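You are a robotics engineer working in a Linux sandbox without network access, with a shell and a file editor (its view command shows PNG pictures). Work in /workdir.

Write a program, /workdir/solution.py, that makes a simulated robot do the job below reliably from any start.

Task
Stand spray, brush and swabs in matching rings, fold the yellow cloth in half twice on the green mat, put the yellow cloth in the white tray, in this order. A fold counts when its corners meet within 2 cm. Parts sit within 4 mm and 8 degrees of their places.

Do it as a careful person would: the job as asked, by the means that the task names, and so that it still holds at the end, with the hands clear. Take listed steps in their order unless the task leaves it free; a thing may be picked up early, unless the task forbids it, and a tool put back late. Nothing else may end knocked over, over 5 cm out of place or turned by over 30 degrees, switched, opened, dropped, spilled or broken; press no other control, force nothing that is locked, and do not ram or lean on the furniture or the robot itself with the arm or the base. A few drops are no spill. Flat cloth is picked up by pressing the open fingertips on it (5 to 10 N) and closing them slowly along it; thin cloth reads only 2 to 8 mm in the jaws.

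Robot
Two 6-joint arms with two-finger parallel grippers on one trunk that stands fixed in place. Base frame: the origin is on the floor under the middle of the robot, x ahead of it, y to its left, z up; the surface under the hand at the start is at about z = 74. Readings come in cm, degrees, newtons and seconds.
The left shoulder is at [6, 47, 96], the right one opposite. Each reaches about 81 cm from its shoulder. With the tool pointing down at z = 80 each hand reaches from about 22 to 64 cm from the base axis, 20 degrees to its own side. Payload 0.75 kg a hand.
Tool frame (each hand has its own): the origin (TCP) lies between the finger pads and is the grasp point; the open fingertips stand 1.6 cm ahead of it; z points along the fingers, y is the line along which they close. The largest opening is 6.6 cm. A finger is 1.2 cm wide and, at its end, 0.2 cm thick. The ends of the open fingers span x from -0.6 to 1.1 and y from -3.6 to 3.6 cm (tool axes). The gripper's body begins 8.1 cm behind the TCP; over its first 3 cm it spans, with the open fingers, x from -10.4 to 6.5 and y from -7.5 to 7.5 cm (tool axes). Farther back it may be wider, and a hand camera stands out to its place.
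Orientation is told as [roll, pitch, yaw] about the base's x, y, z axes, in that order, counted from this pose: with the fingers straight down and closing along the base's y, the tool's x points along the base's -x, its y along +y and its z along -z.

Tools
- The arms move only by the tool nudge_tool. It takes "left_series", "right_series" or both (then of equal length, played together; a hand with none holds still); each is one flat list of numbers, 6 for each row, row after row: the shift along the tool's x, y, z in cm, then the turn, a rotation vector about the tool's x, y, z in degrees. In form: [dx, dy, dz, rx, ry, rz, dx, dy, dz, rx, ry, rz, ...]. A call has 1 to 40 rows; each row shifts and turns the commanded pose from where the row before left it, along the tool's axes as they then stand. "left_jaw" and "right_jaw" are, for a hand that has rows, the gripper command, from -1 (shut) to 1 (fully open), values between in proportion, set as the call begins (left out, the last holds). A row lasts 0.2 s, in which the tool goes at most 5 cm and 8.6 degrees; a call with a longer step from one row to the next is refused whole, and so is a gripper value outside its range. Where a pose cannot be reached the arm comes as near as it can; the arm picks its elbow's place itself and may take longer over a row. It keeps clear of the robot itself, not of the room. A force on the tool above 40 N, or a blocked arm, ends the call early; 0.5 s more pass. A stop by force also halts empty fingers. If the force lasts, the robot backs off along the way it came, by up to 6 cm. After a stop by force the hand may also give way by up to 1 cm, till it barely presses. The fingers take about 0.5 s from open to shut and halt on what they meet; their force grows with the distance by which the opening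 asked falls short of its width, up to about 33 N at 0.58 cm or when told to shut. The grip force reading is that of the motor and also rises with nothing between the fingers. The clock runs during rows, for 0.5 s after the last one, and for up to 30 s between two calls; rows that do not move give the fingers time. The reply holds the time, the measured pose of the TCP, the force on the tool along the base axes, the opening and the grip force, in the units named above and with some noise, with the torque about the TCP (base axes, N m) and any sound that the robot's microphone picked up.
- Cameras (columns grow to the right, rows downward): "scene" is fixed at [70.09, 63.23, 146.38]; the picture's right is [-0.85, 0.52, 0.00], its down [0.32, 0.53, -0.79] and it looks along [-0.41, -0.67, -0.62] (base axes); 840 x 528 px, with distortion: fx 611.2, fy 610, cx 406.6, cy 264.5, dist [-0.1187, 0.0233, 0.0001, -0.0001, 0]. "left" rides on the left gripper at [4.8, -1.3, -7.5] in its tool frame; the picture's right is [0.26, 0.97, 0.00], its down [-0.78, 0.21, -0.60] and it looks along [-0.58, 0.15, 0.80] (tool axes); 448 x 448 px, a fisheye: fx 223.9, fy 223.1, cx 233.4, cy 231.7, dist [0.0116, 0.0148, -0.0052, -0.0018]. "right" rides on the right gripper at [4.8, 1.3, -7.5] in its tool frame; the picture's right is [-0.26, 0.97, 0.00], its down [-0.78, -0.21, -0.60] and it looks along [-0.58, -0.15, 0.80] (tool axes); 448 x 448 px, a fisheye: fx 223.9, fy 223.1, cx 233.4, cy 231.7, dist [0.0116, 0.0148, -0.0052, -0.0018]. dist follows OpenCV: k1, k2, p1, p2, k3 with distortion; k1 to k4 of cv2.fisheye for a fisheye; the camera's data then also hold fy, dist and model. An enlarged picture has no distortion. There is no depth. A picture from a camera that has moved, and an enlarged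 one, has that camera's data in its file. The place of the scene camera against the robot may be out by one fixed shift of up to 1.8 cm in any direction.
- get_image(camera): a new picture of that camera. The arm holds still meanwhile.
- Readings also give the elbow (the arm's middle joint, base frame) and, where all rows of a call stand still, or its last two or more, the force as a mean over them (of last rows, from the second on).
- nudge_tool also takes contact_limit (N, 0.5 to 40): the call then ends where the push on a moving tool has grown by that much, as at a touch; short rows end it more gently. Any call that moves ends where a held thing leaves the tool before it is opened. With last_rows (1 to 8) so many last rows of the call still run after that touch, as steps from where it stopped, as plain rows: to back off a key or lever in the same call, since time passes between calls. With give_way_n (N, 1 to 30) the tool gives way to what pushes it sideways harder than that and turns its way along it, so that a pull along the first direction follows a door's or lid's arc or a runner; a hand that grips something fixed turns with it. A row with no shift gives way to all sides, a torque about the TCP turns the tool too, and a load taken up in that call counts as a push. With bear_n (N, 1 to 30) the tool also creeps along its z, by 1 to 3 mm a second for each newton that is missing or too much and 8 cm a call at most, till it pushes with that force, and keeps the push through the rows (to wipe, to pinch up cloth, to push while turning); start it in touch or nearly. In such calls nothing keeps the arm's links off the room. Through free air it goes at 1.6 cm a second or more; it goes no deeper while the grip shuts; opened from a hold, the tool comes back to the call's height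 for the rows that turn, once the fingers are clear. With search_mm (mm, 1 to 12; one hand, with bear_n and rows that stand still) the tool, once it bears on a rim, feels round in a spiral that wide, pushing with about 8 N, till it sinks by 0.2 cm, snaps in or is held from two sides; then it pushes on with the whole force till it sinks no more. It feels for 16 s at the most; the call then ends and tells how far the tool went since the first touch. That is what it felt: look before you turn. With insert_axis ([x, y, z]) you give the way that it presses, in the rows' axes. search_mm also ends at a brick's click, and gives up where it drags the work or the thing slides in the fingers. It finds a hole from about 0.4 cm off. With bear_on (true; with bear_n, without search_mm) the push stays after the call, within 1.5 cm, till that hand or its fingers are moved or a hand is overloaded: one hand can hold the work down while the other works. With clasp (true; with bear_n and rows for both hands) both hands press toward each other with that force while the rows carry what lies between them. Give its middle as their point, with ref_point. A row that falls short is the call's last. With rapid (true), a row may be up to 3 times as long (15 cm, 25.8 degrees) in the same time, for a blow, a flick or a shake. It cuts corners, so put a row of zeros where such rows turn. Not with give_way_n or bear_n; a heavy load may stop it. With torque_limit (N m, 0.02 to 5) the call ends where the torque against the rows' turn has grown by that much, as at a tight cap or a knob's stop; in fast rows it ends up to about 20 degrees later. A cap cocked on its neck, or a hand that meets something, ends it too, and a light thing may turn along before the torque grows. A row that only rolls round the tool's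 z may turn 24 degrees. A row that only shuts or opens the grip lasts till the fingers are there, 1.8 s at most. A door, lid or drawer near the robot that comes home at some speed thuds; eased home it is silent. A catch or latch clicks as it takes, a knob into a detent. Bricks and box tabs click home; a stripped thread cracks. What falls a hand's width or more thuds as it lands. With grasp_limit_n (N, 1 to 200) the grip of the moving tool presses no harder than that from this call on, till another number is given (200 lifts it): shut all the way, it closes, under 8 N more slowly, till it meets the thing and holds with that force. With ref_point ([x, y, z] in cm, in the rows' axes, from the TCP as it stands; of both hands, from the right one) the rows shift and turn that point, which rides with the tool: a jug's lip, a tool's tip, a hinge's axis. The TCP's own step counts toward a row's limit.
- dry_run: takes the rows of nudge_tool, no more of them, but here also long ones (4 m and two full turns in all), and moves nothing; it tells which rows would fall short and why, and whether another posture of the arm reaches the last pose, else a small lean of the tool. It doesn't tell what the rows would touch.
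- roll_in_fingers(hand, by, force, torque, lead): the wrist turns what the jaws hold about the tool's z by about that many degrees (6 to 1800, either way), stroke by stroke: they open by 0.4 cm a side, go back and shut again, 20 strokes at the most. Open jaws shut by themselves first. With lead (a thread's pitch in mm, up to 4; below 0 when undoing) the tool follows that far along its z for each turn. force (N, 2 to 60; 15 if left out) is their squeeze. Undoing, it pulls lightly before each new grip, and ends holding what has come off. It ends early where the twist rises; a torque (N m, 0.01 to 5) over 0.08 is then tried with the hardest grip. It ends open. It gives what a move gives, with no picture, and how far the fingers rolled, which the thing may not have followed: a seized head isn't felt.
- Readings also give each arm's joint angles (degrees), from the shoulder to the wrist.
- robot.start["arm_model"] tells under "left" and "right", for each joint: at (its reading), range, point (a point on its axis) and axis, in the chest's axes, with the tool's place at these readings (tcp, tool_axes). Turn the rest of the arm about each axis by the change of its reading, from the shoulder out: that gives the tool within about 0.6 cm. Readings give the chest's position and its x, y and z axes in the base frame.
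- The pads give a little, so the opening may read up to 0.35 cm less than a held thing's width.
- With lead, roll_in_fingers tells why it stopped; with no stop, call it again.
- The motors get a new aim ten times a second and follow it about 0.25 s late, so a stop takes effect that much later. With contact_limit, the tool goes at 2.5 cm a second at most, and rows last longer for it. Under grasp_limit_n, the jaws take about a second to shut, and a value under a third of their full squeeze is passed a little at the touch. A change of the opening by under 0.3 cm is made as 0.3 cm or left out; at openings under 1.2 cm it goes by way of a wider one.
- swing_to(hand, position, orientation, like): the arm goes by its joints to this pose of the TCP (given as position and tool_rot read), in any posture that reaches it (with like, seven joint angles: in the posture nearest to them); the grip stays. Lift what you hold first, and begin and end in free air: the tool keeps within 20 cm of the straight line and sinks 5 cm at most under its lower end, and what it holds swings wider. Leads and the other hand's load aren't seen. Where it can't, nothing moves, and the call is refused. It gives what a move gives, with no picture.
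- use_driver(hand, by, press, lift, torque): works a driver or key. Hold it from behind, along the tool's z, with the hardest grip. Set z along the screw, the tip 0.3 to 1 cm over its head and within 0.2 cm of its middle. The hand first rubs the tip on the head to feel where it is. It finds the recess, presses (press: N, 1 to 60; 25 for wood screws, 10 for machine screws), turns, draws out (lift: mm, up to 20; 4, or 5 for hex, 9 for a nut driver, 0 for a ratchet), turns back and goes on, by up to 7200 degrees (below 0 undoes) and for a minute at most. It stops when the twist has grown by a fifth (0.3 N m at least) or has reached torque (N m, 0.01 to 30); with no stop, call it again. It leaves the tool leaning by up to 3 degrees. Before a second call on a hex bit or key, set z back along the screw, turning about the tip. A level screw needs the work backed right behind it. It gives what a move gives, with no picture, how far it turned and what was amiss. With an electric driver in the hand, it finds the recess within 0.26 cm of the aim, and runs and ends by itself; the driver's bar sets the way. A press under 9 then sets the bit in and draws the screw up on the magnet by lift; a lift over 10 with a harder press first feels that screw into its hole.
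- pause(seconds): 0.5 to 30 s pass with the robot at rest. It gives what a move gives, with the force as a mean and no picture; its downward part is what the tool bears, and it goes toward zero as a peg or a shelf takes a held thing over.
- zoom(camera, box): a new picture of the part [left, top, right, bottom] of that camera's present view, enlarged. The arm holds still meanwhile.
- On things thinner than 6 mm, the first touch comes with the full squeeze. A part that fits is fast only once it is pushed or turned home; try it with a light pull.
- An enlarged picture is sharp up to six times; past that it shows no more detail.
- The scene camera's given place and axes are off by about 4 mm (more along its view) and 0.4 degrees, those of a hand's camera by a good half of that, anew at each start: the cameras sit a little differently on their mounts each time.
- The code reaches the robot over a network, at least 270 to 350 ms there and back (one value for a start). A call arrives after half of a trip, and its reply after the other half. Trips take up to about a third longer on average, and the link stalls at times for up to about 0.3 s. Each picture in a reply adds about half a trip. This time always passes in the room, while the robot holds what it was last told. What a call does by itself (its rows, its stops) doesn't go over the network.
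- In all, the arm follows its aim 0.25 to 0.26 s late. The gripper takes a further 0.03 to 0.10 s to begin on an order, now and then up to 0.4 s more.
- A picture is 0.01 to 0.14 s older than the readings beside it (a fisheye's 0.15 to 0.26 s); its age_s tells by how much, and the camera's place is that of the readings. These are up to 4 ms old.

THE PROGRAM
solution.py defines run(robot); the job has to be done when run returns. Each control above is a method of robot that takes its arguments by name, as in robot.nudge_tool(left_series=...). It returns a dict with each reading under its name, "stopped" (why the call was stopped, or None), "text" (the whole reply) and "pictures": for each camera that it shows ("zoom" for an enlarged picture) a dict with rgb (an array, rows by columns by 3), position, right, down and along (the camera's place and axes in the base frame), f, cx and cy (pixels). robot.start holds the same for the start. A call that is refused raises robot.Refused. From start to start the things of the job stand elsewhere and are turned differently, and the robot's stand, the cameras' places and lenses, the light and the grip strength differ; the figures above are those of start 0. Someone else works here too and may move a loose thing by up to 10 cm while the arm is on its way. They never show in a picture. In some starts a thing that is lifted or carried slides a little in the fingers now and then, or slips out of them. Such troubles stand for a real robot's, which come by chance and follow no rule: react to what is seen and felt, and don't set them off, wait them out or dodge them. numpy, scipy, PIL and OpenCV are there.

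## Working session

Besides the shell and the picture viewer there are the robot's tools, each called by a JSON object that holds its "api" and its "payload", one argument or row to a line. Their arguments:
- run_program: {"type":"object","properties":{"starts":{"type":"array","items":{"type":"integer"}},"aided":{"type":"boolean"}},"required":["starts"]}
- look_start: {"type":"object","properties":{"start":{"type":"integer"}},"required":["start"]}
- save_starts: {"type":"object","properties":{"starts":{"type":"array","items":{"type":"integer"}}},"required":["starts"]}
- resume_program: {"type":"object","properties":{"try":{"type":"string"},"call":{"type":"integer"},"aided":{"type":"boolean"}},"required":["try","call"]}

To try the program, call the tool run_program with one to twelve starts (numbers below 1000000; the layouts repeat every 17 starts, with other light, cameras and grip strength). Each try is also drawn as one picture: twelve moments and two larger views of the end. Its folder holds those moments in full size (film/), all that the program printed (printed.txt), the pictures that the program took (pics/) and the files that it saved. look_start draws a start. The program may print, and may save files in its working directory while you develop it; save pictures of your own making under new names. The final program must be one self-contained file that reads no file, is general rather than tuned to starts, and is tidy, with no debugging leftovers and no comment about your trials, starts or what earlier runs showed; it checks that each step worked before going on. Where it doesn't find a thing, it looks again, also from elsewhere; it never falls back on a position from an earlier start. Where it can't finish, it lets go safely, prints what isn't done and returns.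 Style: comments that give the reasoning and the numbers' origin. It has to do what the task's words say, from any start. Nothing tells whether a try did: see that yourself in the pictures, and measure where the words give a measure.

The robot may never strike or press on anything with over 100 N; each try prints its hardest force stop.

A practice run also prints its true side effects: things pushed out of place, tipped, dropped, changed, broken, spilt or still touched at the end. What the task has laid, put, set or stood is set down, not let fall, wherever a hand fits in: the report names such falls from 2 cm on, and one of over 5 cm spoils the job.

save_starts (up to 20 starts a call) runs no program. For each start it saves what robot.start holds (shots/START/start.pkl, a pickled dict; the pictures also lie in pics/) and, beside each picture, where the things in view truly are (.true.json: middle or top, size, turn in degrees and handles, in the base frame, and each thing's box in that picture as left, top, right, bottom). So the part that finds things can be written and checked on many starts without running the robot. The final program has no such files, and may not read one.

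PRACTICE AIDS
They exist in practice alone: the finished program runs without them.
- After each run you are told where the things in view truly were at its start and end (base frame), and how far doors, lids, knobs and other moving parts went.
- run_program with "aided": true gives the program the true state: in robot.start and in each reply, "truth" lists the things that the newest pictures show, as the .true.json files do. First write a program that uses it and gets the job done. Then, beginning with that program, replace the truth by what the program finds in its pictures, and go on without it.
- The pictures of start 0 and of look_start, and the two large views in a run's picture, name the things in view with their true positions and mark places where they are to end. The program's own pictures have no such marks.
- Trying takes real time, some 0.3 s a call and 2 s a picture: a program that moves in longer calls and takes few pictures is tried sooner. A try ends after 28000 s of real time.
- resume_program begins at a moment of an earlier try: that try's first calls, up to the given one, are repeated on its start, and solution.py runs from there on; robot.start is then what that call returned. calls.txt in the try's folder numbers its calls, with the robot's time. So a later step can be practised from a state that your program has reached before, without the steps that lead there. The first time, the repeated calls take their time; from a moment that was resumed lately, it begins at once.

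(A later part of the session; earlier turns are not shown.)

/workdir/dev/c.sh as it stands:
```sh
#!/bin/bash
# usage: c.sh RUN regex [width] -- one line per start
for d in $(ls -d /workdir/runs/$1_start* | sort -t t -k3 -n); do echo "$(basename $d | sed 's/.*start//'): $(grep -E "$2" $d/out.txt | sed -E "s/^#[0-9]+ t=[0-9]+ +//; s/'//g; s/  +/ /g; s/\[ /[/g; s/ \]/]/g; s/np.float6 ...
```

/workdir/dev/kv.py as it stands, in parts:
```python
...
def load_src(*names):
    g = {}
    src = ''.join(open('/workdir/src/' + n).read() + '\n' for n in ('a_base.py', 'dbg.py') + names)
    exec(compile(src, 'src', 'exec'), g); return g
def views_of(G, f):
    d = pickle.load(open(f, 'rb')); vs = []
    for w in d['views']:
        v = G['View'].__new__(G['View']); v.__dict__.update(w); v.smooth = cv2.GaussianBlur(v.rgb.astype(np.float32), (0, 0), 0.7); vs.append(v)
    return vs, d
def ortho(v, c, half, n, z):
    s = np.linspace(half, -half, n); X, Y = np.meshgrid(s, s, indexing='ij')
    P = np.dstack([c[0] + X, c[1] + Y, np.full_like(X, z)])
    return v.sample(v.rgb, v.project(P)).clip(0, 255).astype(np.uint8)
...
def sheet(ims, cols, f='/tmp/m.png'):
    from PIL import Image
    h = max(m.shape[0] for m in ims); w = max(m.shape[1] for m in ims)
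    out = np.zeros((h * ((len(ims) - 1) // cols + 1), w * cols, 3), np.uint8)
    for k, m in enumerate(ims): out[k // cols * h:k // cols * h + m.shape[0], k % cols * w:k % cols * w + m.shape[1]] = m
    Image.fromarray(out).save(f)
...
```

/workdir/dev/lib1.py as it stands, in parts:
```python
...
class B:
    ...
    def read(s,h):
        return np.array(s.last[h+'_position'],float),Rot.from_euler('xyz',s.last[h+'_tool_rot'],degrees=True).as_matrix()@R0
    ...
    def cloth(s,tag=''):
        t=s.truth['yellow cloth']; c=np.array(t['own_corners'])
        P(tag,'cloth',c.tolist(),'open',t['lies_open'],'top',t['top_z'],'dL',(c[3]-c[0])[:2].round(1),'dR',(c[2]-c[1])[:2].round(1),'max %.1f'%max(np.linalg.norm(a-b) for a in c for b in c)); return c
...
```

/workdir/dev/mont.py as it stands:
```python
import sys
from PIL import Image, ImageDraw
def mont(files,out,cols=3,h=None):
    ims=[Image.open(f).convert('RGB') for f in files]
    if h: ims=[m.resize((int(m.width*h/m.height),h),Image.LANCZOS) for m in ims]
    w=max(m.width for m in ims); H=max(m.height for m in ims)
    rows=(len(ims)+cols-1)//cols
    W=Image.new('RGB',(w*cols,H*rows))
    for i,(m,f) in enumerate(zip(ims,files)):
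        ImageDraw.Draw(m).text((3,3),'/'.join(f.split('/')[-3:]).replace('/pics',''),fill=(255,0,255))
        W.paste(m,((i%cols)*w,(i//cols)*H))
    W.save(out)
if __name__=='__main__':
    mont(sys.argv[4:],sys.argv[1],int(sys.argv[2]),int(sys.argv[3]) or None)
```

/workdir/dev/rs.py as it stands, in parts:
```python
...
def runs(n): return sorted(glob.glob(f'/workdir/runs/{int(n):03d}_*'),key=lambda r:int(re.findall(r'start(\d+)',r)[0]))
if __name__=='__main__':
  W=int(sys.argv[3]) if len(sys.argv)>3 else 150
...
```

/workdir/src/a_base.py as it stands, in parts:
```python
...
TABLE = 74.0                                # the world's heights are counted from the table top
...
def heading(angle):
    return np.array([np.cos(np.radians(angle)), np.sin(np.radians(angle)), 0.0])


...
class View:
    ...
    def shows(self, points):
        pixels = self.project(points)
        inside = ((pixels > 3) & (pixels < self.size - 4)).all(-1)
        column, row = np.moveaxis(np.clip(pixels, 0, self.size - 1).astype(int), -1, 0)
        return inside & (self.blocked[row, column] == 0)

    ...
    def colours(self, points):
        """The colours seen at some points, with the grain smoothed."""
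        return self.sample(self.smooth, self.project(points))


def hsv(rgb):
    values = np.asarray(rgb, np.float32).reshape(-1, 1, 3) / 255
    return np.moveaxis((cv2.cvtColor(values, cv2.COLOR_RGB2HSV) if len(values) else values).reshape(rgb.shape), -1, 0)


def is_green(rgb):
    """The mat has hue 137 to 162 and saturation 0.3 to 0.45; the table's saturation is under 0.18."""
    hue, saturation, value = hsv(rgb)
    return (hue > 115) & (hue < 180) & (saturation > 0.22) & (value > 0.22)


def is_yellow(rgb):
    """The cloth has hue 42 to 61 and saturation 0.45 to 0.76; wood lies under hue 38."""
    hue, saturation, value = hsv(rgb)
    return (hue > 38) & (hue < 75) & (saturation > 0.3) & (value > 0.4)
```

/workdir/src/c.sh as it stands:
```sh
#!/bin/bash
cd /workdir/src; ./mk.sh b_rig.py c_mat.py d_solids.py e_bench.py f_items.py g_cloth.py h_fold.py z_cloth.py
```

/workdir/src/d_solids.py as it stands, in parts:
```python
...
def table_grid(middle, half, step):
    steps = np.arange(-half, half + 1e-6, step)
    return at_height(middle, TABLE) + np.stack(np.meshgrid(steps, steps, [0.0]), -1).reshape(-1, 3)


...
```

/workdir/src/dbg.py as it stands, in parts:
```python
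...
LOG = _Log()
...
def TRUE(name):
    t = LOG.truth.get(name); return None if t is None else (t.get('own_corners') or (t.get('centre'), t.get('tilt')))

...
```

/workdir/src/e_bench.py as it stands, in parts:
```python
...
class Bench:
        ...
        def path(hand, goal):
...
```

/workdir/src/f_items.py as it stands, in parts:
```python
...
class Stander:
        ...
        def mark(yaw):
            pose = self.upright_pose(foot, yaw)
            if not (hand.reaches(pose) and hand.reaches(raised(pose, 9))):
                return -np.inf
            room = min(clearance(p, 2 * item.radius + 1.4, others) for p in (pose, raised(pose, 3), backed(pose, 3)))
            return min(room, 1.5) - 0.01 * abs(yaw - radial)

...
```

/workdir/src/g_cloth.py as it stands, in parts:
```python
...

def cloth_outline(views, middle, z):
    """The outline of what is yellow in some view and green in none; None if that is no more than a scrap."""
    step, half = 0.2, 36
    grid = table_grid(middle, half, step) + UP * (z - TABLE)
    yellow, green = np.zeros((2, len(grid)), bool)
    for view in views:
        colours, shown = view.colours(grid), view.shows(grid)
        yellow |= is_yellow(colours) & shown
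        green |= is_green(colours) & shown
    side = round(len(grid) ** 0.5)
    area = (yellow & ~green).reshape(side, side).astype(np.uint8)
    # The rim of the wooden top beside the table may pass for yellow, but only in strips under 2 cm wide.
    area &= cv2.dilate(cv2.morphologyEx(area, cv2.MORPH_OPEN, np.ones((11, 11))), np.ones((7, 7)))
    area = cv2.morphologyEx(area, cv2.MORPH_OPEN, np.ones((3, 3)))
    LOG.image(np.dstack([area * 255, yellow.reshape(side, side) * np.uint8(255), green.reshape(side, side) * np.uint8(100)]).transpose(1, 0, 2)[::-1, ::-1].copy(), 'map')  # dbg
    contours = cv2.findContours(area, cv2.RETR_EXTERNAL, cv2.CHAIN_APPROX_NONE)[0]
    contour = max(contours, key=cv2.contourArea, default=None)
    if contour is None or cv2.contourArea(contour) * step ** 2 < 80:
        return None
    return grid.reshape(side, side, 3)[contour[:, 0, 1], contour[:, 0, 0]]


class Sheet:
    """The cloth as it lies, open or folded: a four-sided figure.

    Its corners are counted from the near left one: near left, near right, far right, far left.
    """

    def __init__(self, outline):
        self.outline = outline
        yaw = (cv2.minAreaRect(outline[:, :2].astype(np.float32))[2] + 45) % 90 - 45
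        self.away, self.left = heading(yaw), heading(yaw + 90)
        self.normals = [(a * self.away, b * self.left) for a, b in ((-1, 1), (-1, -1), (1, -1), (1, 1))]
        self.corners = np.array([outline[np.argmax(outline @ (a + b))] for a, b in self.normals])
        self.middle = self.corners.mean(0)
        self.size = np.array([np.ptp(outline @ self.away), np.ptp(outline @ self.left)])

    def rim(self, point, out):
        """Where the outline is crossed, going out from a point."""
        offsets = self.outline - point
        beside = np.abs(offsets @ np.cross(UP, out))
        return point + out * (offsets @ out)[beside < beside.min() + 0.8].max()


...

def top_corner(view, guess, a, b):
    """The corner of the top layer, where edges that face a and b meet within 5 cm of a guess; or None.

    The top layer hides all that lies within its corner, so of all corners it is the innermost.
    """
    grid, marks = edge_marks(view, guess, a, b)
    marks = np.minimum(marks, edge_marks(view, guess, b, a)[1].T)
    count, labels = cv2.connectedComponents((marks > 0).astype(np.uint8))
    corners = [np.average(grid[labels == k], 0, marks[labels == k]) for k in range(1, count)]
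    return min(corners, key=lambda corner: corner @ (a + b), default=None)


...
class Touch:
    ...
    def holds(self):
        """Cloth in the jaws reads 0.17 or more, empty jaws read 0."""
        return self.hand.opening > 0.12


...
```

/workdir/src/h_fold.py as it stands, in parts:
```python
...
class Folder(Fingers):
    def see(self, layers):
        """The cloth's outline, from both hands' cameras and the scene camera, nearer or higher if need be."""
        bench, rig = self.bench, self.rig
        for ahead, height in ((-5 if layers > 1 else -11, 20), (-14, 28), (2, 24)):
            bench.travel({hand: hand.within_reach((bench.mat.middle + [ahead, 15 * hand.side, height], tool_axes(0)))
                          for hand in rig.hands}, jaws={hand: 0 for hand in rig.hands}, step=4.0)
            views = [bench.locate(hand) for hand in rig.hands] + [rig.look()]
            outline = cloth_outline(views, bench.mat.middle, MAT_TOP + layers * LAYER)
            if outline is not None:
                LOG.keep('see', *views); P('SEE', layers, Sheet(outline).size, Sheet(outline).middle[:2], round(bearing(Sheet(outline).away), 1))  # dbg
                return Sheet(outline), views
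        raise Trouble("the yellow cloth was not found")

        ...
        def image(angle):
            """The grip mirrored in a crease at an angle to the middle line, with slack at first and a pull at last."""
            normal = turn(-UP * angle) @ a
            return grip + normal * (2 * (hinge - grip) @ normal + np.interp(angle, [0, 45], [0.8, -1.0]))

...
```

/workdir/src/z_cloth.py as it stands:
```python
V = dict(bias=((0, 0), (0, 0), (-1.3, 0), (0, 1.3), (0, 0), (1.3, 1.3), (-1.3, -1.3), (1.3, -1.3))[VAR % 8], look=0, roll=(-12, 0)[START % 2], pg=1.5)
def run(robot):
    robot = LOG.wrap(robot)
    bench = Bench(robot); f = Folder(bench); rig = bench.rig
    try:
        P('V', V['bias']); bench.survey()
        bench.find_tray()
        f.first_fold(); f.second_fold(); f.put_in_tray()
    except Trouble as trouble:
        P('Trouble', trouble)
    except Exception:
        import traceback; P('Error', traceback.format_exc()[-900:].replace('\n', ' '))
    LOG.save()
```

```bash
cd /workdir; dev/c.sh 046 '^#[0-9]+ t=[0-9]+ V |lips|DRAG1|Trouble|Error' 70 "s/lips //; s/DRAG1/D/"
```

```text
544: V (0, 0)|L [-.6 0] [.5 .2 -.1]|R [-.6 .4] [.1 .1 .5]|D (l, array([.6, 0])) (r, array([.6, 0]))|L [-.2 -.1] [.7 .4 .2]|R [-.1 .5] [0 .1 .4]|D (l, array([.7, 0])) (r, array([.7, 0]))|L [.4 -.6] [-.2 .5 -.4]|R [.6 .7] [.2 .2 -0]|
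563: V (0, 0)|L [-.7 0] [.6 .3 .2]|R [-.6 .3] [-0 .1 .2]|D (l, array([.7, 0])) (r, array([.7, 0]))|L [-.2 -.2] [.7 .4 .1]|R [-.1 .6] [-.1 .1 .3]|D (l, array([.7, .4])) (r, array([.7, 0]))|L [.5 -.4] [.1 -.1 .1]|R [.7 .8] [.6 .1 -.1]|
582: V (-1.3, 0)|L [-2.1 2.8] [-.3 2.9 2.1]|R [-2.1 -.1] [-.1 .2 .2]|D (l, array([.1, 2.9])) (r, array([.1, -0]))|L [-2.8 5.1] [-.3 .1 4.3]|R [-2.3 -0] [-.1 .2 0]|D (l, array([-0 , -4.3]))|L [-1.1 .1] [.8 .2 -1.9]|R [-.9 -0] [.1 .1 .2]|D (l, array([.8, 0])) (r, array([.8, 0]))|L [-.3 -.1] [-.1 .2 -.5]|R [-.3 .3] [0 .1 .6]|
601: V (0, 1.3)|L [-2.1 .1] [1.9 .1 0]|R [-2.1 -2.6] [-.1 2.5 1.6]|D (l, array([1.6, 0])) (r, array([1.6, 2.5]))|L [-.3 -.3] [-.1 .1 -.1]|R [-.2 .2] [-.1 .1 -.3]|
620: V (0, 0)|L [-.8 .1] [.7 .2 .2]|R [-.7 .2] [0 .1 0]|D (l, array([.7, 0])) (r, array([.7, 0]))|L [-.3 -.1] [-0 .2 .4]|R [-.1 .7] [-.1 .2 .1]|
639: V (1.3, 1.3)|L [-.9 -2.6] [.3 2.4 1]|R [-.7 -2.4] [-0 2.5 1.8]|D (l, array([.5, 2.4])) (r, array([.5, 2.5]))|L [-.5 -.4] [.3 .1 -.8]|R [-.3 -.1] [0 .1 -.6]|D (l, array([.4, 0])) (r, array([.4, 0]))|L [-.1 -.6] [-.2 .5 -1]|R [0 .1] [-.1 .1 -.4]|
658: V (-1.3, -1.3)|L [-.9 3.1] [-.3 3.3 2.6]|R [-1 3] [-0 .1 2.9]|D (l, array([0 , 3.3])) (r, array([-0 , -2.9]))|L [-2.6 4] [-.4 4.1 1.4]|R [-2.8 -.4] [-.1 .2 -.3]|D (l, array([.1, 4.1])) (r, array([.1, -0]))|L [-2.8 3.3] [-.2 -0 1.2]|R [-3.1 -.4] [-0 .1 -.2]|D (l, array([-0 , -1.2]))|L [-1.9 1.8] [-.2 1.9 .7]|R [-2.7 -.4] [-.1 .1 -.2]|D (l, array([.1, 1.9])) (r, array([.1, 0]))|L [-2.2 3.5] [-.3 3.7 2]|R [-2.8 -.3] [-.1 .1 -.4]|D (l, array([.1, 3.7])) (r, array([.1, 0]))|L [-2.6 7.1] [-0 -.1 4.6]|R [-3.1 -.3] [-0 .1 -4.5]|D (l, array([-0 , -4.6]))|L [-1.2 1.6] [-.3 1.8 1]|R [-1.9 .3] [-.1 .2 .5]|D (l, array([.1, 1.8])) (r, array([.1, -0]))|L [-1.5 3.3] [-.2 3.4 2.1]|R [-2.1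 .3] [-.1 .2 -.7]|D (l, array([.2, 3.4])) (r, array([.2, 0]))|Trouble the corners of the first fold dont meet|
677: V (1.3, -1.3)|L None|R None|L None|R [2 3.5] [-.2 3.3 2.1]|L None|R [2 3.5] [-.2 3.4 1.6]|L None|R [2 3.5] [-.2 3.4 1.6]|L None|R [2 3.5] [-.3 3.3 1.7]|L None|R [2 3.5] [-.3 3.4 1.7]|L None|R [2 3.5] [-.3 3.4 1.7]|L None|R [2 3.5] [-.3 3.4 1.7]|Trouble the corners of the first fold dont meet|
696: V (0, 0)|L [-2.2 .1] [1.9 .1 -.2]|R [-2.1 -2.9] [-.2 2.8 1.3]|D (l, array([1.6, 0])) (r, array([1.6, 2.8]))|L [-.4 -.2] [-.1 .1 -.3]|R [-.2 .2] [-.1 .2 -.3]|
698: V (0, 0)|L [-1 .1] [.8 .2 -.3]|R [-.9 -0] [-0 .1 -.2]|D (l, array([.8, 0])) (r, array([.8, 0]))|L [-.3 -0] [-.1 .1 0]|R [-.1 .3] [-.1 .1 -.3]|
717: V (-1.3, 0)|L [-2 2.8] [-.3 2.9 1.9]|R [-1.9 0] [-.1 .2 .3]|D (l, array([.1, 2.9])) (r, array([.1, 0]))|L [-2.5 5] [-.4 4.9 3.6]|R [-2.1 .3] [-.1 .2 -.1]|D (l, array([.1, 4.9])) (r, array([.1, -0]))|L [-2.5 3.9] [-.3 3.9 2.3]|R [-2.3 .3] [-0 .1 .3]|D (l, array([.1, 3.9])) (r, array([.1, -0]))|L [-3.5 7.2] [.1 -.1 5.1]|R [-2.5 .3] [-.1 .1 -3.4]|D (l, array([0 , -5.1]))|L [-1.3 1.3] [1.2 .1 -1.1]|R [-1.9 .3] [-.1 .1 .4]|D (l, array([1.1, 0])) (r, array([1.1, 0]))|L [-.2 .9] [.2 .1 .3]|R [-.7 1.1] [-.1 .1 -.2]|
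736: V (0, 1.3)|L [-2.1 .3] [1.8 .1 0]|R [-2 -2.8] [-.1 2.7 1.4]|D (l, array([1.5, 0])) (r, array([1.5, 2.7]))|L [-.1 -.2] [-.1 .1 .1]|R [-.1 .2] [-0 .2 -.5]|
```

```bash
cd /workdir; dev/c.sh 046 'TOP|GRIPPED|TRAY a|PINCHED|DRAG2' 60 "s/ c0 .*//; s/ z .* max/ m/; s/TOP a/T/; s/PINCHED [-0-9]+/P/; s/ d .*//; s/GRIPPED a/G/"
```

```text
544: P .24|T [.2 -1.1 -2.4] b [-.6 1.4 1.1] m 3.2|T [.2 .4 -1] b [-.6 .4 .3] m 1.6|T [.2 .8 -.6] b [-.6 .3 .2] m 1.4|T [.2 .8 -.5] b [-.6 .3 .2] m 1.3|P .24|G [.2 .8 -.9] b [-.6 .3 .4] m 1.7|TRAY a [.3 1 -.8] b [-.6 .2 .4] m 1.8|
563: P .26|T [.4 -1 -1.9] b [-.4 .9 .6] m 2.6|T [.4 .1 -.8] b [-.3 .1 -0] m 1.3|T [.4 .2 -.6] b [-.4 0 -.1] m 1.1|T [.4 .9 0] b [-.3 -.3 -.4] m 1.0|T [.4 2.2 1.3] b [-.3 1.9 1.6] m 2.9|T [.4 2.4 1.5] b [-.5 1.1 .9] m 2.7|T [.4 2.7 1.8] b [-.5 -.4 -.4] m 2.8|T [.4 2.7 1.9] b [-.5 -.3 -.7] m 2.7|P .26|G [.4 2.6 1.9] b [-.5 -.3 -.7] m 2.6|TRAY a [.4 2.7 2.2] b [-.4 -.1 -.4] m 2.7|
582: P .25|T [-.3 -2.2 -3.1] b [-.1 1.5 1.1] m 3.3|T [-.2 .1 -.9] b [-.1 .3 -0] m 1.0|T [-.2 .3 -.7] b [-.1 .2 -0] m 1.0|T [-.2 .3 -.7] b [-.1 .2 -0] m 1.0|P .18|G [-.2 .4 -1] b [-.1 .2 0] m 1.4|TRAY a [-.1 .6 -1.5] b [-0 .3 .3] m 2.1|
601: P .23|T [-.4 -1 -3.1] b [-.4 1.3 1.7] m 3.6|T [-.4 1.1 -1] b [-.4 -.2 .4] m 2.3|T [-.4 1.3 -.8] b [-.5 -.5 .3] m 2.3|T [-.4 2 -.1] b [-.5 -1 -.2] m 2.5|T [-.4 2.1 -.1] b [-.5 -1 -.2] m 2.5|P .23|G [-.6 1.7 -.3] b [-.5 -1 -.1] m 2.4|TRAY a [-.6 1.2 -.4] b [-.4 -.9 .1] m 2.4|
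620: P .28|T [-.3 -2.3 -3.7] b [-.1 2.4 2] m 4.3|T [-.2 -.1 -1.6] b [-.1 .8 .7] m 1.8|T [-.2 .5 -1] b [-.1 .4 .3] m 1.5|T [-.2 1 -.5] b [-.1 -.1 -.1] m 1.5|T [-.2 1 -.5] b [-.1 -.1 -.1] m 1.5|P .24|G [-.3 .9 -.6] b [-.1 -.1 -.1] m 1.5|TRAY a [-.1 1.3 -.1] b [-.1 .1 -0] m 1.4|
639: P .22|T [-.2 .2 -.8] b [-.7 .5 .5] m 1.4|T [-.2 .3 -.7] b [-.7 .2 .3] m 1.2|T [-.2 .4 -.6] b [-.8 -0 0] m 1.0|T [-.2 .4 -.6] b [-.7 -0 .1] m 1.0|P .32|G [-.1 .4 -.6] b [-.7 -0 .1] m 1.0|TRAY a [-.2 .6 -.3] b [-.7 .1 .2] m 1.1|
658: 
677: 
696: P .22|T [-.4 -2.2 -3.2] b [-.2 1.5 1.3] m 3.8|T [-.4 .6 -.5] b [-.2 -0 -0] m 2.8|T [-.4 .9 -.1] b [-.2 .1 .1] m 2.8|T [-.4 1.7 .2] b [-.3 -.1 .1] m 2.1|P .37|G [-.4 1.6 .1] b [-.3 -.1 .1] m 2.0|TRAY a [-.6 .7 .1] b [-.3 -.2 .3] m 1.9|
698: P .25|T [-.3 -1 -2.3] b [-0 .6 .4] m 2.4|T [-.3 -.1 -1.4] b [-.1 .3 .2] m 1.5|T [-.3 1.2 -.1] b [-0 -.1 -.2] m 1.5|T [-.3 1.3 -.1] b [-0 -.3 -.3] m 1.6|P .32|G [-.3 1.4 -.1] b [-0 -.2 -.3] m 1.7|TRAY a [-.2 1.6 .1] b [-0 -.2 -.1] m 1.8|
717: P .26|T [-.3 .7 -1.4] b [.9 .8 .1] m 2.3|T [-.3 1.1 -1.1] b [.9 .9 .2] m 2.3|T [-.3 1.1 -1.1] b [.9 .9 .2] m 2.3|T [-.3 1.1 -1.1] b [.9 .9 .3] m 2.3|T [-.3 1.1 -1.1] b [.9 .9 .3] m 2.2|T [-.3 1.1 -1.1] b [.9 .9 .3] m 2.3|T [-.3 1.1 -1.1] b [.9 .9 .3] m 2.2|T [-.3 1.1 -1.1] b [.9 1 .5] m 2.3|P .26|G [-.3 1.1 -1.1] b [1 .9 .6] m 2.3|TRAY a [-.2 1.4 -.8] b [1.1 1.3 .9] m 2.3|
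736: P .24|T [-.2 -1.4 -2.8] b [-.2 .8 .7] m 2.9|T [-.2 .7 -.7] b [-.2 .2 .1] m 1.4|T [-.2 1 -.4] b [-.2 .1 .1] m 1.4|T [-.2 1 -.4] b [-.2 .1 .1] m 1.4|P .41|G [-.3 .9 -.5] b [-.1 .2 .1] m 1.4|TRAY a [-.1 1.2 -.3] b [-.2 .2 .4] m 1.5|
```

```bash
cd /workdir/runs; f(){ ls 046_start$1/dbg_*_lip.png | sed -n "$2p"; }; python3 ../dev/mont.py /tmp/m.png 4 400 $(f 582 1) $(f 639 1) $(f 658 2) $(f 639 2) $(f 677 1) $(f 677 2) $(f 544 3) $(f 563 3)
```

```text
(no output)
```

View /tmp/m.png

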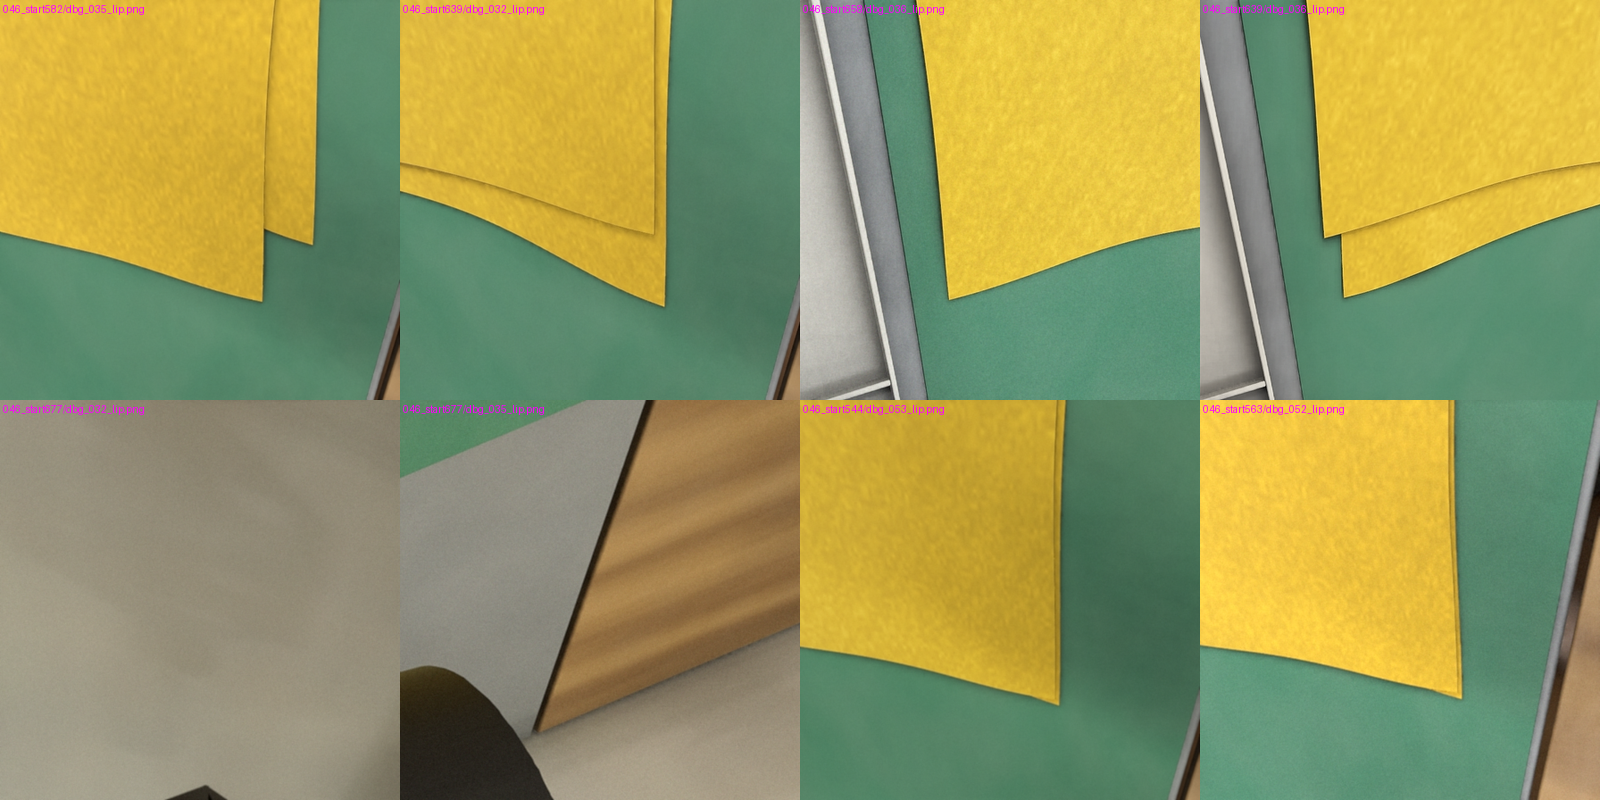

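```bash
cd /workdir/runs; grep -E "SEE" 046_start677/out.txt | head -4; python3 ../dev/mont.py /tmp/m.png 4 360 $(ls 046_start677/dbg_*_map.png | sed -n 2,3p) $(ls 046_start563/dbg_*_top.png | sed -n '3,5p') $(ls 046_start717/dbg_*_top.png | sed -n '2p') $(ls 046_start601/dbg_*_top.png | sed -n '3p;5p'); cd ..; dev/c.sh 046 'TOP|  top' 60 "s/ c0 .*//; s/ z .* max.*//; s/TOP a \[[-.0-9]+ [-.0-9]+ ([-.0-9]+)\] b \[[-.0-9]+ [-.0-9]+ ([-.0-9]+)\]/\1,\2/; s/top //"
```

```text
#12 t=15 SEE 1 [33.07 32.47] [46.1   5.84] 4.6
#29 t=59 SEE 2 [45.8 16.6] [60.65 35.89] 0.0
#39 t=70 SEE 2 [17.4 32.4] [38.95  4.04] 0.0
#50 t=79 SEE 2 [17.2 31.8] [38.75  3.74] 0.0
544: -2.4,1.1|[-2.6 1.2]|-1,.3|[-1.2 .4]|-.6,.2|[-.7 .3]|-.5,.2|[-.7 .3]|
563: -1.9,.6|[-2.6 1.2]|-.8,-0|[-1.5 .5]|-.6,-.1|[-1.4 .4]|0,-.4|[-.2 -4.1]|1.3,1.6|[.7 2.1]|1.5,.9|[.8 1.5]|1.8,-.4|[1.2 .1]|1.9,-.7|[1.4 -.4]|
582: -3.1,1.1|[-3.2 1.3]|-.9,-0|[-1 .2]|-.7,-0|[-.7 .1]|-.7,-0|[-.8 .1]|
601: -3.1,1.7|[-3.3 1.8]|-1,.4|[-1.2 .6]|-.8,.3|[-1 .3]|-.1,-.2|[-.2 -0]|-.1,-.2|[-.1 -0]|
620: -3.7,2|[-3.9 2.3]|-1.6,.7|[-1.9 .9]|-1,.3|[-1.2 .5]|-.5,-.1|[-.7 .1]|-.5,-.1|[-.7 .1]|
639: -.8,.5|[-1 .6]|-.7,.3|[-.9 .3]|-.6,0|[-.7 .1]|-.6,.1|[-.8 .1]|
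658: 
677: 
696: -3.2,1.3|[-3.7 1.5]|-.5,-0|[-.9 .1]|-.1,.1|[-.5 .2]|.2,.1|[.1 .1]|
698: -2.3,.4|[-2.4 .6]|-1.4,.2|[-1.5 .3]|-.1,-.2|[-.1 -0]|-.1,-.3|[-.1 -.1]|
717: -1.4,.1|[-1.5 -.8]|-1.1,.2|[-1.1 -.8]|-1.1,.2|[-1.1 -.7]|-1.1,.3|[-1.1 -.7]|-1.1,.3|[-1.1 -.7]|-1.1,.3|[-1.1 -.7]|-1.1,.3|[-1.1 -.7]|-1.1,.5|[-1.1 -.5]|
736: -2.8,.7|[-2.9 .7]|-.7,.1|[-.8 .2]|-.4,.1|[-.5 .1]|-.4,.1|[-.5 .1]|
```

View /tmp/m.png

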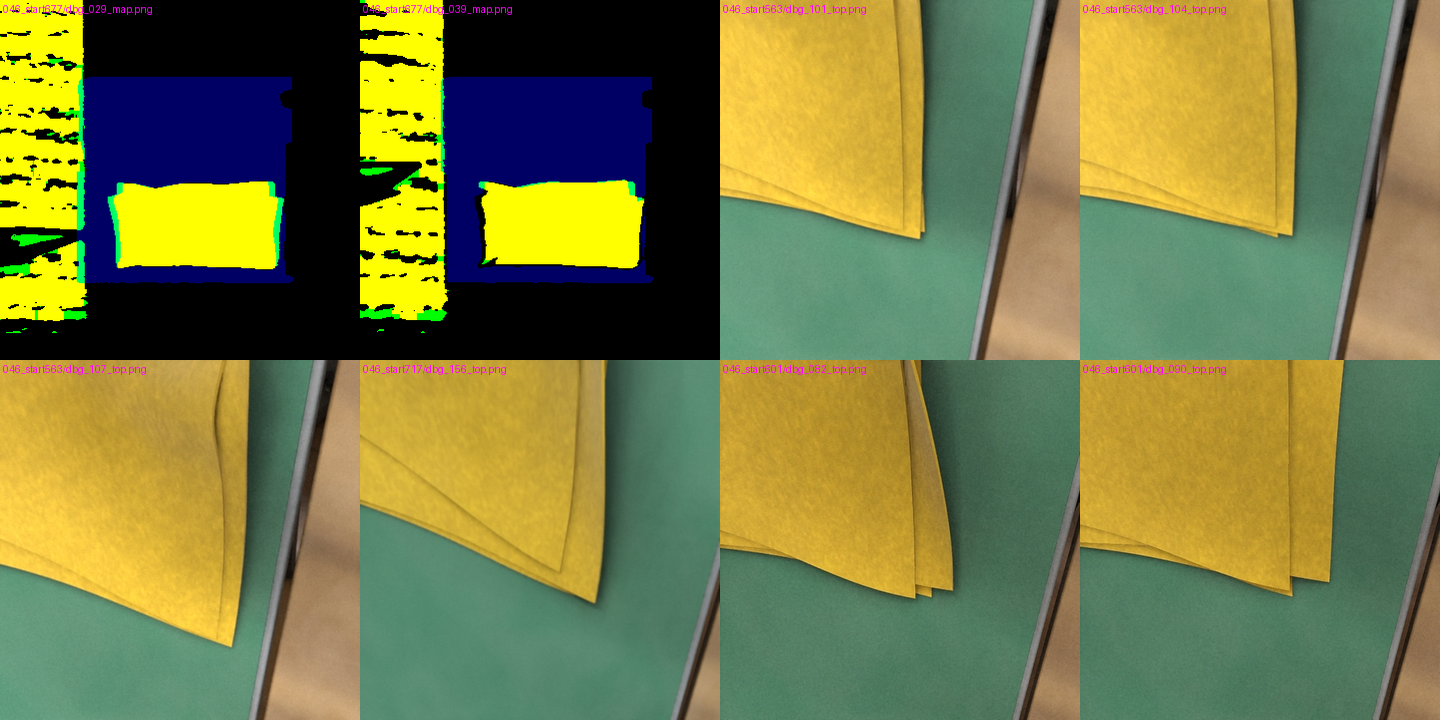

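```bash
cd /workdir; cat dev/kv.py; for t in see top lip_left lip_right TRAY; do echo $t $(ls runs/04[0-6]*/keep_*_$t.pkl | wc -l); done
```

```text
import sys, pickle, glob, os, re
import numpy as np, cv2
def load_src(*names):
    g = {}
    src = ''.join(open('/workdir/src/' + n).read() + '\n' for n in ('a_base.py', 'dbg.py') + names)
    exec(compile(src, 'src', 'exec'), g); return g
def views_of(G, f):
    d = pickle.load(open(f, 'rb')); vs = []
    for w in d['views']:
        v = G['View'].__new__(G['View']); v.__dict__.update(w); v.smooth = cv2.GaussianBlur(v.rgb.astype(np.float32), (0, 0), 0.7); vs.append(v)
    return vs, d
def ortho(v, c, half, n, z):
    s = np.linspace(half, -half, n); X, Y = np.meshgrid(s, s, indexing='ij')
    P = np.dstack([c[0] + X, c[1] + Y, np.full_like(X, z)])
    return v.sample(v.rgb, v.project(P)).clip(0, 255).astype(np.uint8)
def mark(m, c, half, p, col):
    n = m.shape[0]; cv2.circle(m, (int((half - (p[1] - c[1])) / 2 / half * n), int((half - (p[0] - c[0])) / 2 / half * n)), 2, col, -1)
def sheet(ims, cols, f='/tmp/m.png'):
    from PIL import Image
    h = max(m.shape[0] for m in ims); w = max(m.shape[1] for m in ims)
    out = np.zeros((h * ((len(ims) - 1) // cols + 1), w * cols, 3), np.uint8)
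    for k, m in enumerate(ims): out[k // cols * h:k // cols * h + m.shape[0], k % cols * w:k % cols * w + m.shape[1]] = m
    Image.fromarray(out).save(f)
def runs(r): return sorted(glob.glob(f'/workdir/runs/{r}_start*'), key=lambda d: int(d.split('start')[-1]))
see 292
top 124
lip_left 45
lip_right 45
TRAY 40
```

```bash
cd /workdir/dev; cat > u1.py <<'E'
from kv import *
G = load_src('b_rig.py','c_mat.py','d_solids.py','e_bench.py','f_items.py','g_cloth.py')
rows=[]
for f in sorted(glob.glob('/workdir/runs/04[3-6]*/keep_*_see.pkl')):
    vs,d = views_of(G,f)
    if not d['truth']: continue
    c=np.array(d['truth']['centre']); 
    lay=int(re.search(r'start(\d+)',f).group(1))%17; my={4:3,2:-2,5:-2,15:-2}.get(lay,8)
    g=G['table_grid'](np.array([47.3,my,74]),20,0.4); w=G['table_grid'](np.array([50,my+34,74]),10,0.4)
    for k,v in enumerate(vs):
        col=v.colours(g); y=G['is_yellow'](col)&v.shows(g)
        if y.sum()<50: continue
        h,s,_=G['hsv'](col[y]); cw=v.colours(w)[v.shows(w)]
        if len(cw)<50: continue
        hw,sw,vw=G['hsv'](cw); ok=(sw>0.3)&(vw>0.4)&(hw<75)
        if ok.sum()<50: continue
        m=np.median(h)
        rows.append((k,m,np.percentile(h,2)-m,np.percentile(hw[ok],50)-m,np.percentile(hw[ok],95)-m,np.percentile(hw[ok],95), np.median(s), np.percentile(sw[ok],95)))
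r=np.array(rows)
for k in range(3):
    q=r[r[:,0]==k]; print(k,len(q)); 
    if len(q): print(np.percentile(q[:,1:],[0,5,50,95,100],axis=0).round(2))
E
python3 u1.py
```

```text
0 122
[[ 44.82 -10.41 -27.7  -25.59  32.17   0.42   0.37]
 [ 46.03  -8.84 -25.49 -22.05  32.83   0.5    0.38]
 [ 50.3   -3.7  -16.44 -15.33  35.26   0.64   0.46]
 [ 59.99  -1.44 -12.31 -11.37  41.1    0.73   0.51]
 [ 63.47  -0.34 -11.1  -10.47  43.43   0.75   0.51]]
1 1
[[ 48.73  -3.5  -14.23 -13.45  35.28   0.66   0.54]
 [ 48.73  -3.5  -14.23 -13.45  35.28   0.66   0.54]
 [ 48.73  -3.5  -14.23 -13.45  35.28   0.66   0.54]
 [ 48.73  -3.5  -14.23 -13.45  35.28   0.66   0.54]
 [ 48.73  -3.5  -14.23 -13.45  35.28   0.66   0.54]]
2 129
[[ 43.81 -13.24 -27.27 -25.86  32.75   0.38   0.35]
 [ 44.55  -9.43 -26.12 -24.95  32.97   0.4    0.39]
 [ 51.15  -3.91 -15.39 -14.57  35.44   0.57   0.46]
 [ 60.06  -1.26 -11.59 -10.7   40.13   0.69   0.52]
 [ 61.88  -0.69 -11.15 -10.17  40.49   0.72   0.54]]
```

```bash
cd /workdir/src; python3 - <<'E'
s=open('g_cloth.py').read()
a=s.index('def cloth_outline'); b=s.index('class Sheet')
s=s[:a]+'''def cloth_outline(views, mat, z):
    """The outline of what is yellow in some view and green in none; None if the mat has no more than a scrap of it."""
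    step, half = 0.2, 36
    grid = table_grid(mat.middle, half, step) + UP * (z - TABLE)
    on_mat, side = mat.holds(grid), round(len(grid) ** 0.5)
    yellow, green = np.zeros((2, len(grid)), bool)
    for view in views:
        colours, shown = view.colours(grid), view.shows(grid)
        hue, found = hsv(colours)[0], is_yellow(colours) & shown
        if (found & on_mat).any():
            # A colour cast can lift the wooden top beside the table to hue 44, but it stays 10 under the cloth.
            yellow |= found & (hue > min(np.median(hue[found & on_mat]) - 9, 46))
        green |= is_green(colours) & shown
    area = (yellow & ~green).reshape(side, side).astype(np.uint8)
    # The rim of that top may pass for yellow too, but only in strips under 2 cm wide.
    area &= cv2.dilate(cv2.morphologyEx(area, cv2.MORPH_OPEN, np.ones((11, 11))), np.ones((7, 7)))
    area = cv2.morphologyEx(area, cv2.MORPH_OPEN, np.ones((3, 3)))
    LOG.image(np.dstack([area * 255, yellow.reshape(side, side) * np.uint8(255), green.reshape(side, side) * np.uint8(100)]).transpose(1, 0, 2)[::-1, ::-1].copy(), 'map')  # dbg
    patches = cv2.connectedComponents(area)[1]
    sizes = np.bincount(patches.ravel(), on_mat & (area.ravel() > 0)) * step ** 2
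    if sizes.max() < 80:
        return None
    patch = (patches == np.argmax(sizes)).astype(np.uint8)
    contour = cv2.findContours(patch, cv2.RETR_EXTERNAL, cv2.CHAIN_APPROX_NONE)[0][0]
    return grid.reshape(side, side, 3)[contour[:, 0, 1], contour[:, 0, 0]]


'''+s[b:]
open('g_cloth.py','w').write(s)
s=open('h_fold.py').read()
s=s.replace('cloth_outline(views, bench.mat.middle,','cloth_outline(views, bench.mat,')
open('h_fold.py','w').write(s)
E
cd ../dev; cat > u2.py <<'E'
from kv import *
G = load_src('b_rig.py','c_mat.py','d_solids.py','e_bench.py','f_items.py','g_cloth.py')
UP=G['UP']; heading=G['heading']
cases=[]
for f in sorted(glob.glob('/workdir/runs/04[3-9]*/keep_*_top.pkl')+glob.glob('/workdir/runs/04[6-9]*/keep_*_lip_*.pkl')):
    (v,),d = views_of(G,f)
    C=np.array(d['truth']['own_corners'])
    if 'bottom' in d: a,b=heading(90),heading(0); g=d['bottom']-a; t=C[1]
    else: a,b=d['out'],d['away']; g=d['corner']; t=C[3] if 'left' in f else C[2]
    cases.append((f,v,g,a,b,t))
def test(fn,name):
    E={}
    for f,v,g,a,b,t in cases:
        c=fn(v,g,a,b); E.setdefault(os.path.dirname(f),[]).append((f,None if c is None else (c-t)[:2], (t-g)[:2]))
    bad=[];errs=[]
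    for d,L in E.items():
        ok=[e for f,e,_ in L if e is not None]; m=np.median(ok,0) if len(ok)>2 else np.zeros(2)
        for f,e,o in L:
            if e is None or np.abs(e-m).max()>(0.8 if len(ok)>2 else 1.3): bad.append((f[14:-4].replace('_start','/').replace('keep_',''),None if e is None else (e-m).round(1).tolist(),o.round(1).tolist()))
            else: errs.append(e-m)
    print(name,len(cases),'bad',len(bad),'sd',np.std(errs,0).round(2)); 
    for x in bad: print('  ',*x)
if __name__=='__main__': test(G['top_corner'],'now')
E
python3 u2.py
```

```text
now 214 bad 36 sd [0.14 0.14]
   043/358/145_top [0.4, 1.8] [-1.1, 1.2]
   043/358/156_top [0.4, 2.1] [-1.1, 1.2]
   044/376/162_top [-0.4, -1.7] [-4.0, 1.6]
   044/394/181_top [-0.4, -0.9] [-4.7, 2.9]
   044/394/193_top [-5.7, -1.4] [1.7, -0.5]
   044/394/205_top [-0.5, 2.0] [3.3, -0.4]
   044/413/146_top [0.4, -2.5] [-3.4, 3.4]
   044/413/158_top [-2.7, 0.5] [-1.5, 2.2]
   044/413/170_top [-6.7, -1.0] [2.5, -2.4]
   044/431/164_top [0.0, -1.6] [-0.7, -0.1]
   044/449/150_top [0.2, -2.8] [-1.2, 0.4]
   044/449/162_top [-3.8, 0.4] [-0.8, 1.4]
   044/467/137_top [2.4, -0.2] [-4.4, 2.6]
   044/467/149_top [-1.0, -0.7] [-2.9, 1.1]
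   044/467/161_top [-6.0, -0.7] [1.6, -0.6]
   046/582/035_lip_left [-2.8, 2.1] [-0.1, 0.7]
   046/582/055_lip_left [-5.0, 2.9] [-0.0, 0.6]
   046/658/032_lip_left [-3.4, 0.9] [0.6, -0.2]
   046/658/053_lip_left [-4.1, 2.6] [0.7, -0.0]
   046/658/073_lip_left [-3.1, 3.1] [0.6, 0.3]
   046/658/092_lip_left [-1.8, 2.0] [2.0, -2.1]
   046/658/113_lip_left [-3.5, 2.6] [0.6, 0.4]
   046/658/154_lip_left [-1.7, 1.5] [2.0, -1.6]
   046/658/175_lip_left [-3.4, 1.8] [0.6, 0.5]
   046/677/032_lip_left None [-39.5, -21.2]
   046/677/035_lip_right None [-36.4, -37.0]
   046/677/042_lip_left None [-2.9, 3.8]
   046/677/053_lip_left None [-2.1, 4.6]
   046/677/064_lip_left None [-1.7, 4.4]
   046/677/075_lip_left None [-1.5, 4.4]
   046/677/086_lip_left None [-1.9, 4.8]
   046/677/097_lip_left None [-1.5, 4.4]
   046/677/108_lip_left None [-2.1, 4.8]
   046/717/032_lip_left [-2.7, 2.1] [-0.0, 0.5]
   046/717/052_lip_left [-4.7, 2.8] [0.1, 0.5]
   046/717/072_lip_left [-3.3, 3.2] [0.2, 0.4]
```

```bash
cd /workdir/dev; cat > u3.py <<'E'
from u2 import *
import sys
ims=[]
for key in sys.argv[1:]:
    r,s,n=key.split('/')
    for f,v,g,a,b,t in cases:
        if f'{r}_start{s}/keep_{n}' in f:
            m=ortho(v,g,7.5,400,g[2]); c=G['top_corner'](v,g,a,b)
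            if c is not None: mark(m,g,7.5,c,(255,0,0))
            mark(m,g,7.5,t,(0,0,255)); cv2.putText(m,key,(2,12),0,.5,(255,0,255)); ims.append(m)
sheet(ims,4)
E
python3 u3.py 043/358/145 044/376/162 044/394/181 044/413/146 044/431/164 044/449/150 044/467/137 046/677/053
```

```text
(no output)
```

View /tmp/m.png

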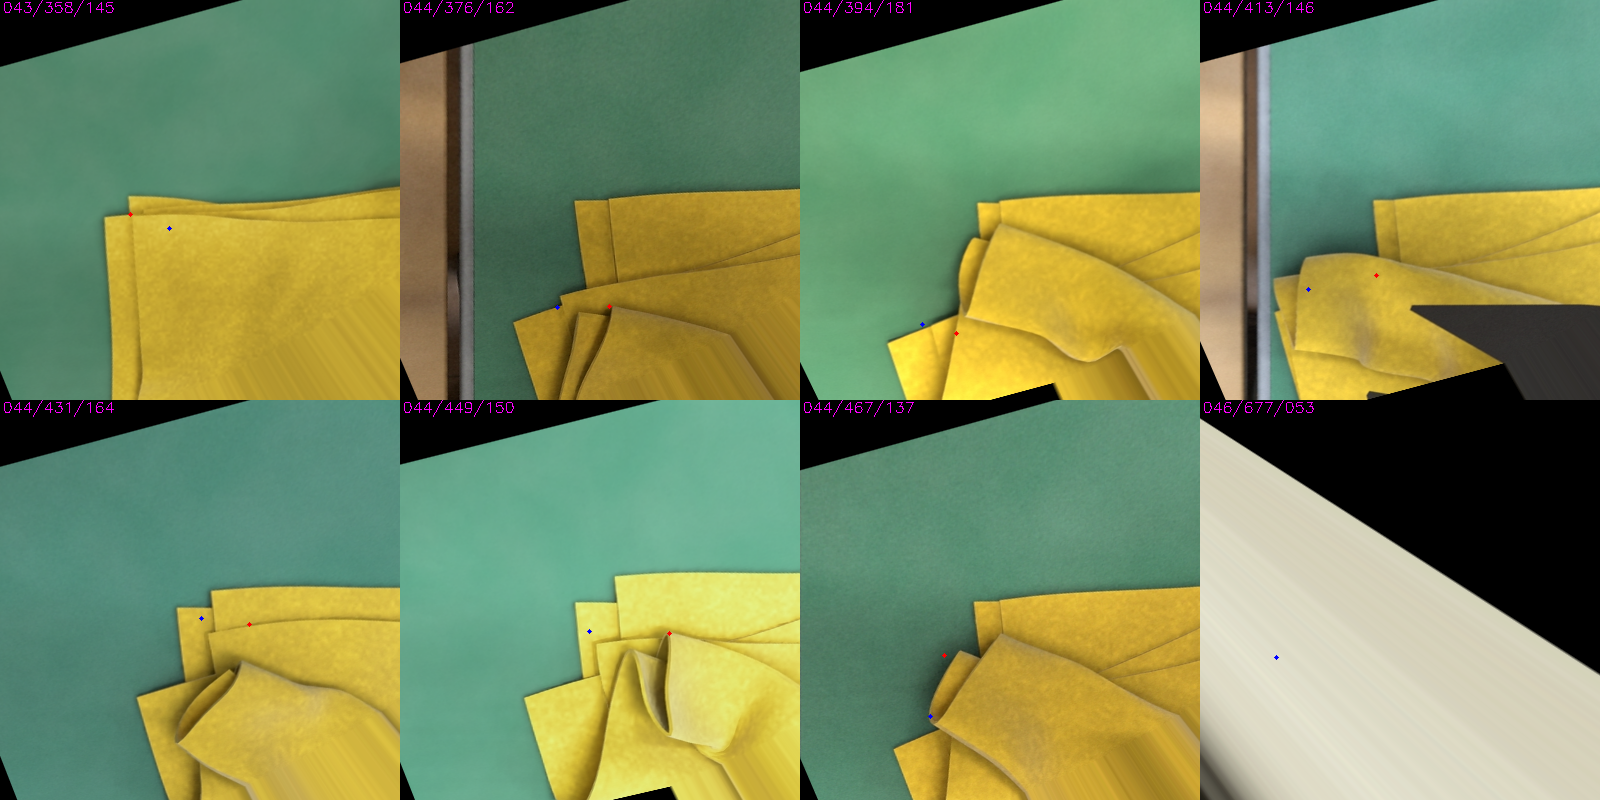

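```bash
cd /workdir; grep -E "locate|text|SEE" runs/046_start677/out.txt | sed -n '9,30p' | cut -c1-200; python3 dev/mont.py /tmp/m.png 3 400 $(ls runs/046_start677/pics/* | grep -E "/05[1-3]_.*png")
```

```text
#27 t=59 locate left [-0.08  0.07  0.11] [-0.13 -0.06  0.14] 208
#28 t=59 locate right [-0.08 -0.02  0.22] [ 0.12 -0.21 -0.78] 147
#29 t=59 SEE 2 [45.8 16.6] [60.65 35.89] 0.0
#30 t=64    text: None ['left hand out of reach, approached as far as the arm can: row 16 (row 16: joint 2, 4, 6 at its end (1 is at the shoulder); short by 1.2 cm and 2.0 degrees)']
#31 t=64 locate left [0. 0. 0.] [0. 0. 0.] 0
#33 t=68    text: None ['right hand out of reach, approached as far as the arm can: row 5 (row 5: the arm is stretched; short by 1.9 cm and 3.0 degrees)']
#34 t=68 locate right [-0.11  0.04 -0.11] [ 0.12  0.51 -0.62] 158
#36 t=70    text: None ['left hand out of reach, approached as far as the arm can: row 1 (row 1: joint 2, 4, 6 at its end (1 is at the shoulder); short by 0.4 cm and 5.0 degrees)']
#37 t=70 locate left [0. 0. 0.] [0. 0. 0.] 0
#38 t=70 locate right [ 0.06 -0.05  0.08] [ 0.07 -0.17  0.28] 157
#39 t=70 SEE 2 [17.4 32.4] [38.95  4.04] 0.0
#40 t=72    text: None ['left hand out of reach, approached as far as the arm can: row 1 (row 1: joint 2, 4, 6 at its end (1 is at the shoulder); short by 0.3 cm and 5.0 degrees)']
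#41 t=72 locate left [0. 0. 0.] [0. 0. 0.] 0
#44 t=76 locate right [ 0.01 -0.    0.01] [-0.69 -0.09  0.46] 141
#47 t=79    text: None ['left hand out of reach, approached as far as the arm can: row 1 (row 1: joint 2, 4, 6 at its end (1 is at the shoulder); short by 0.2 cm and 5.0 degrees)']
#48 t=79 locate left [0. 0. 0.] [0. 0. 0.] 0
#49 t=79 locate right [0.01 0.04 0.01] [-0.14 -0.05 -0.  ] 141
#50 t=79 SEE 2 [17.2 31.8] [38.75  3.74] 0.0
#51 t=82    text: None ['left hand out of reach, approached as far as the arm can: row 1 (row 1: joint 2, 4, 6 at its end (1 is at the shoulder); short by 0.2 cm and 5.0 degrees)']
#52 t=82 locate left [0. 0. 0.] [0. 0. 0.] 0
#55 t=85 locate right [0.   0.03 0.01] [-0.11 -0.01  0.06] 141
#58 t=88    text: None ['left hand out of reach, approached as far as the arm can: row 1 (row 1: joint 2, 4, 6 at its end (1 is at the shoulder); short by 0.2 cm and 5.0 degrees)']
```

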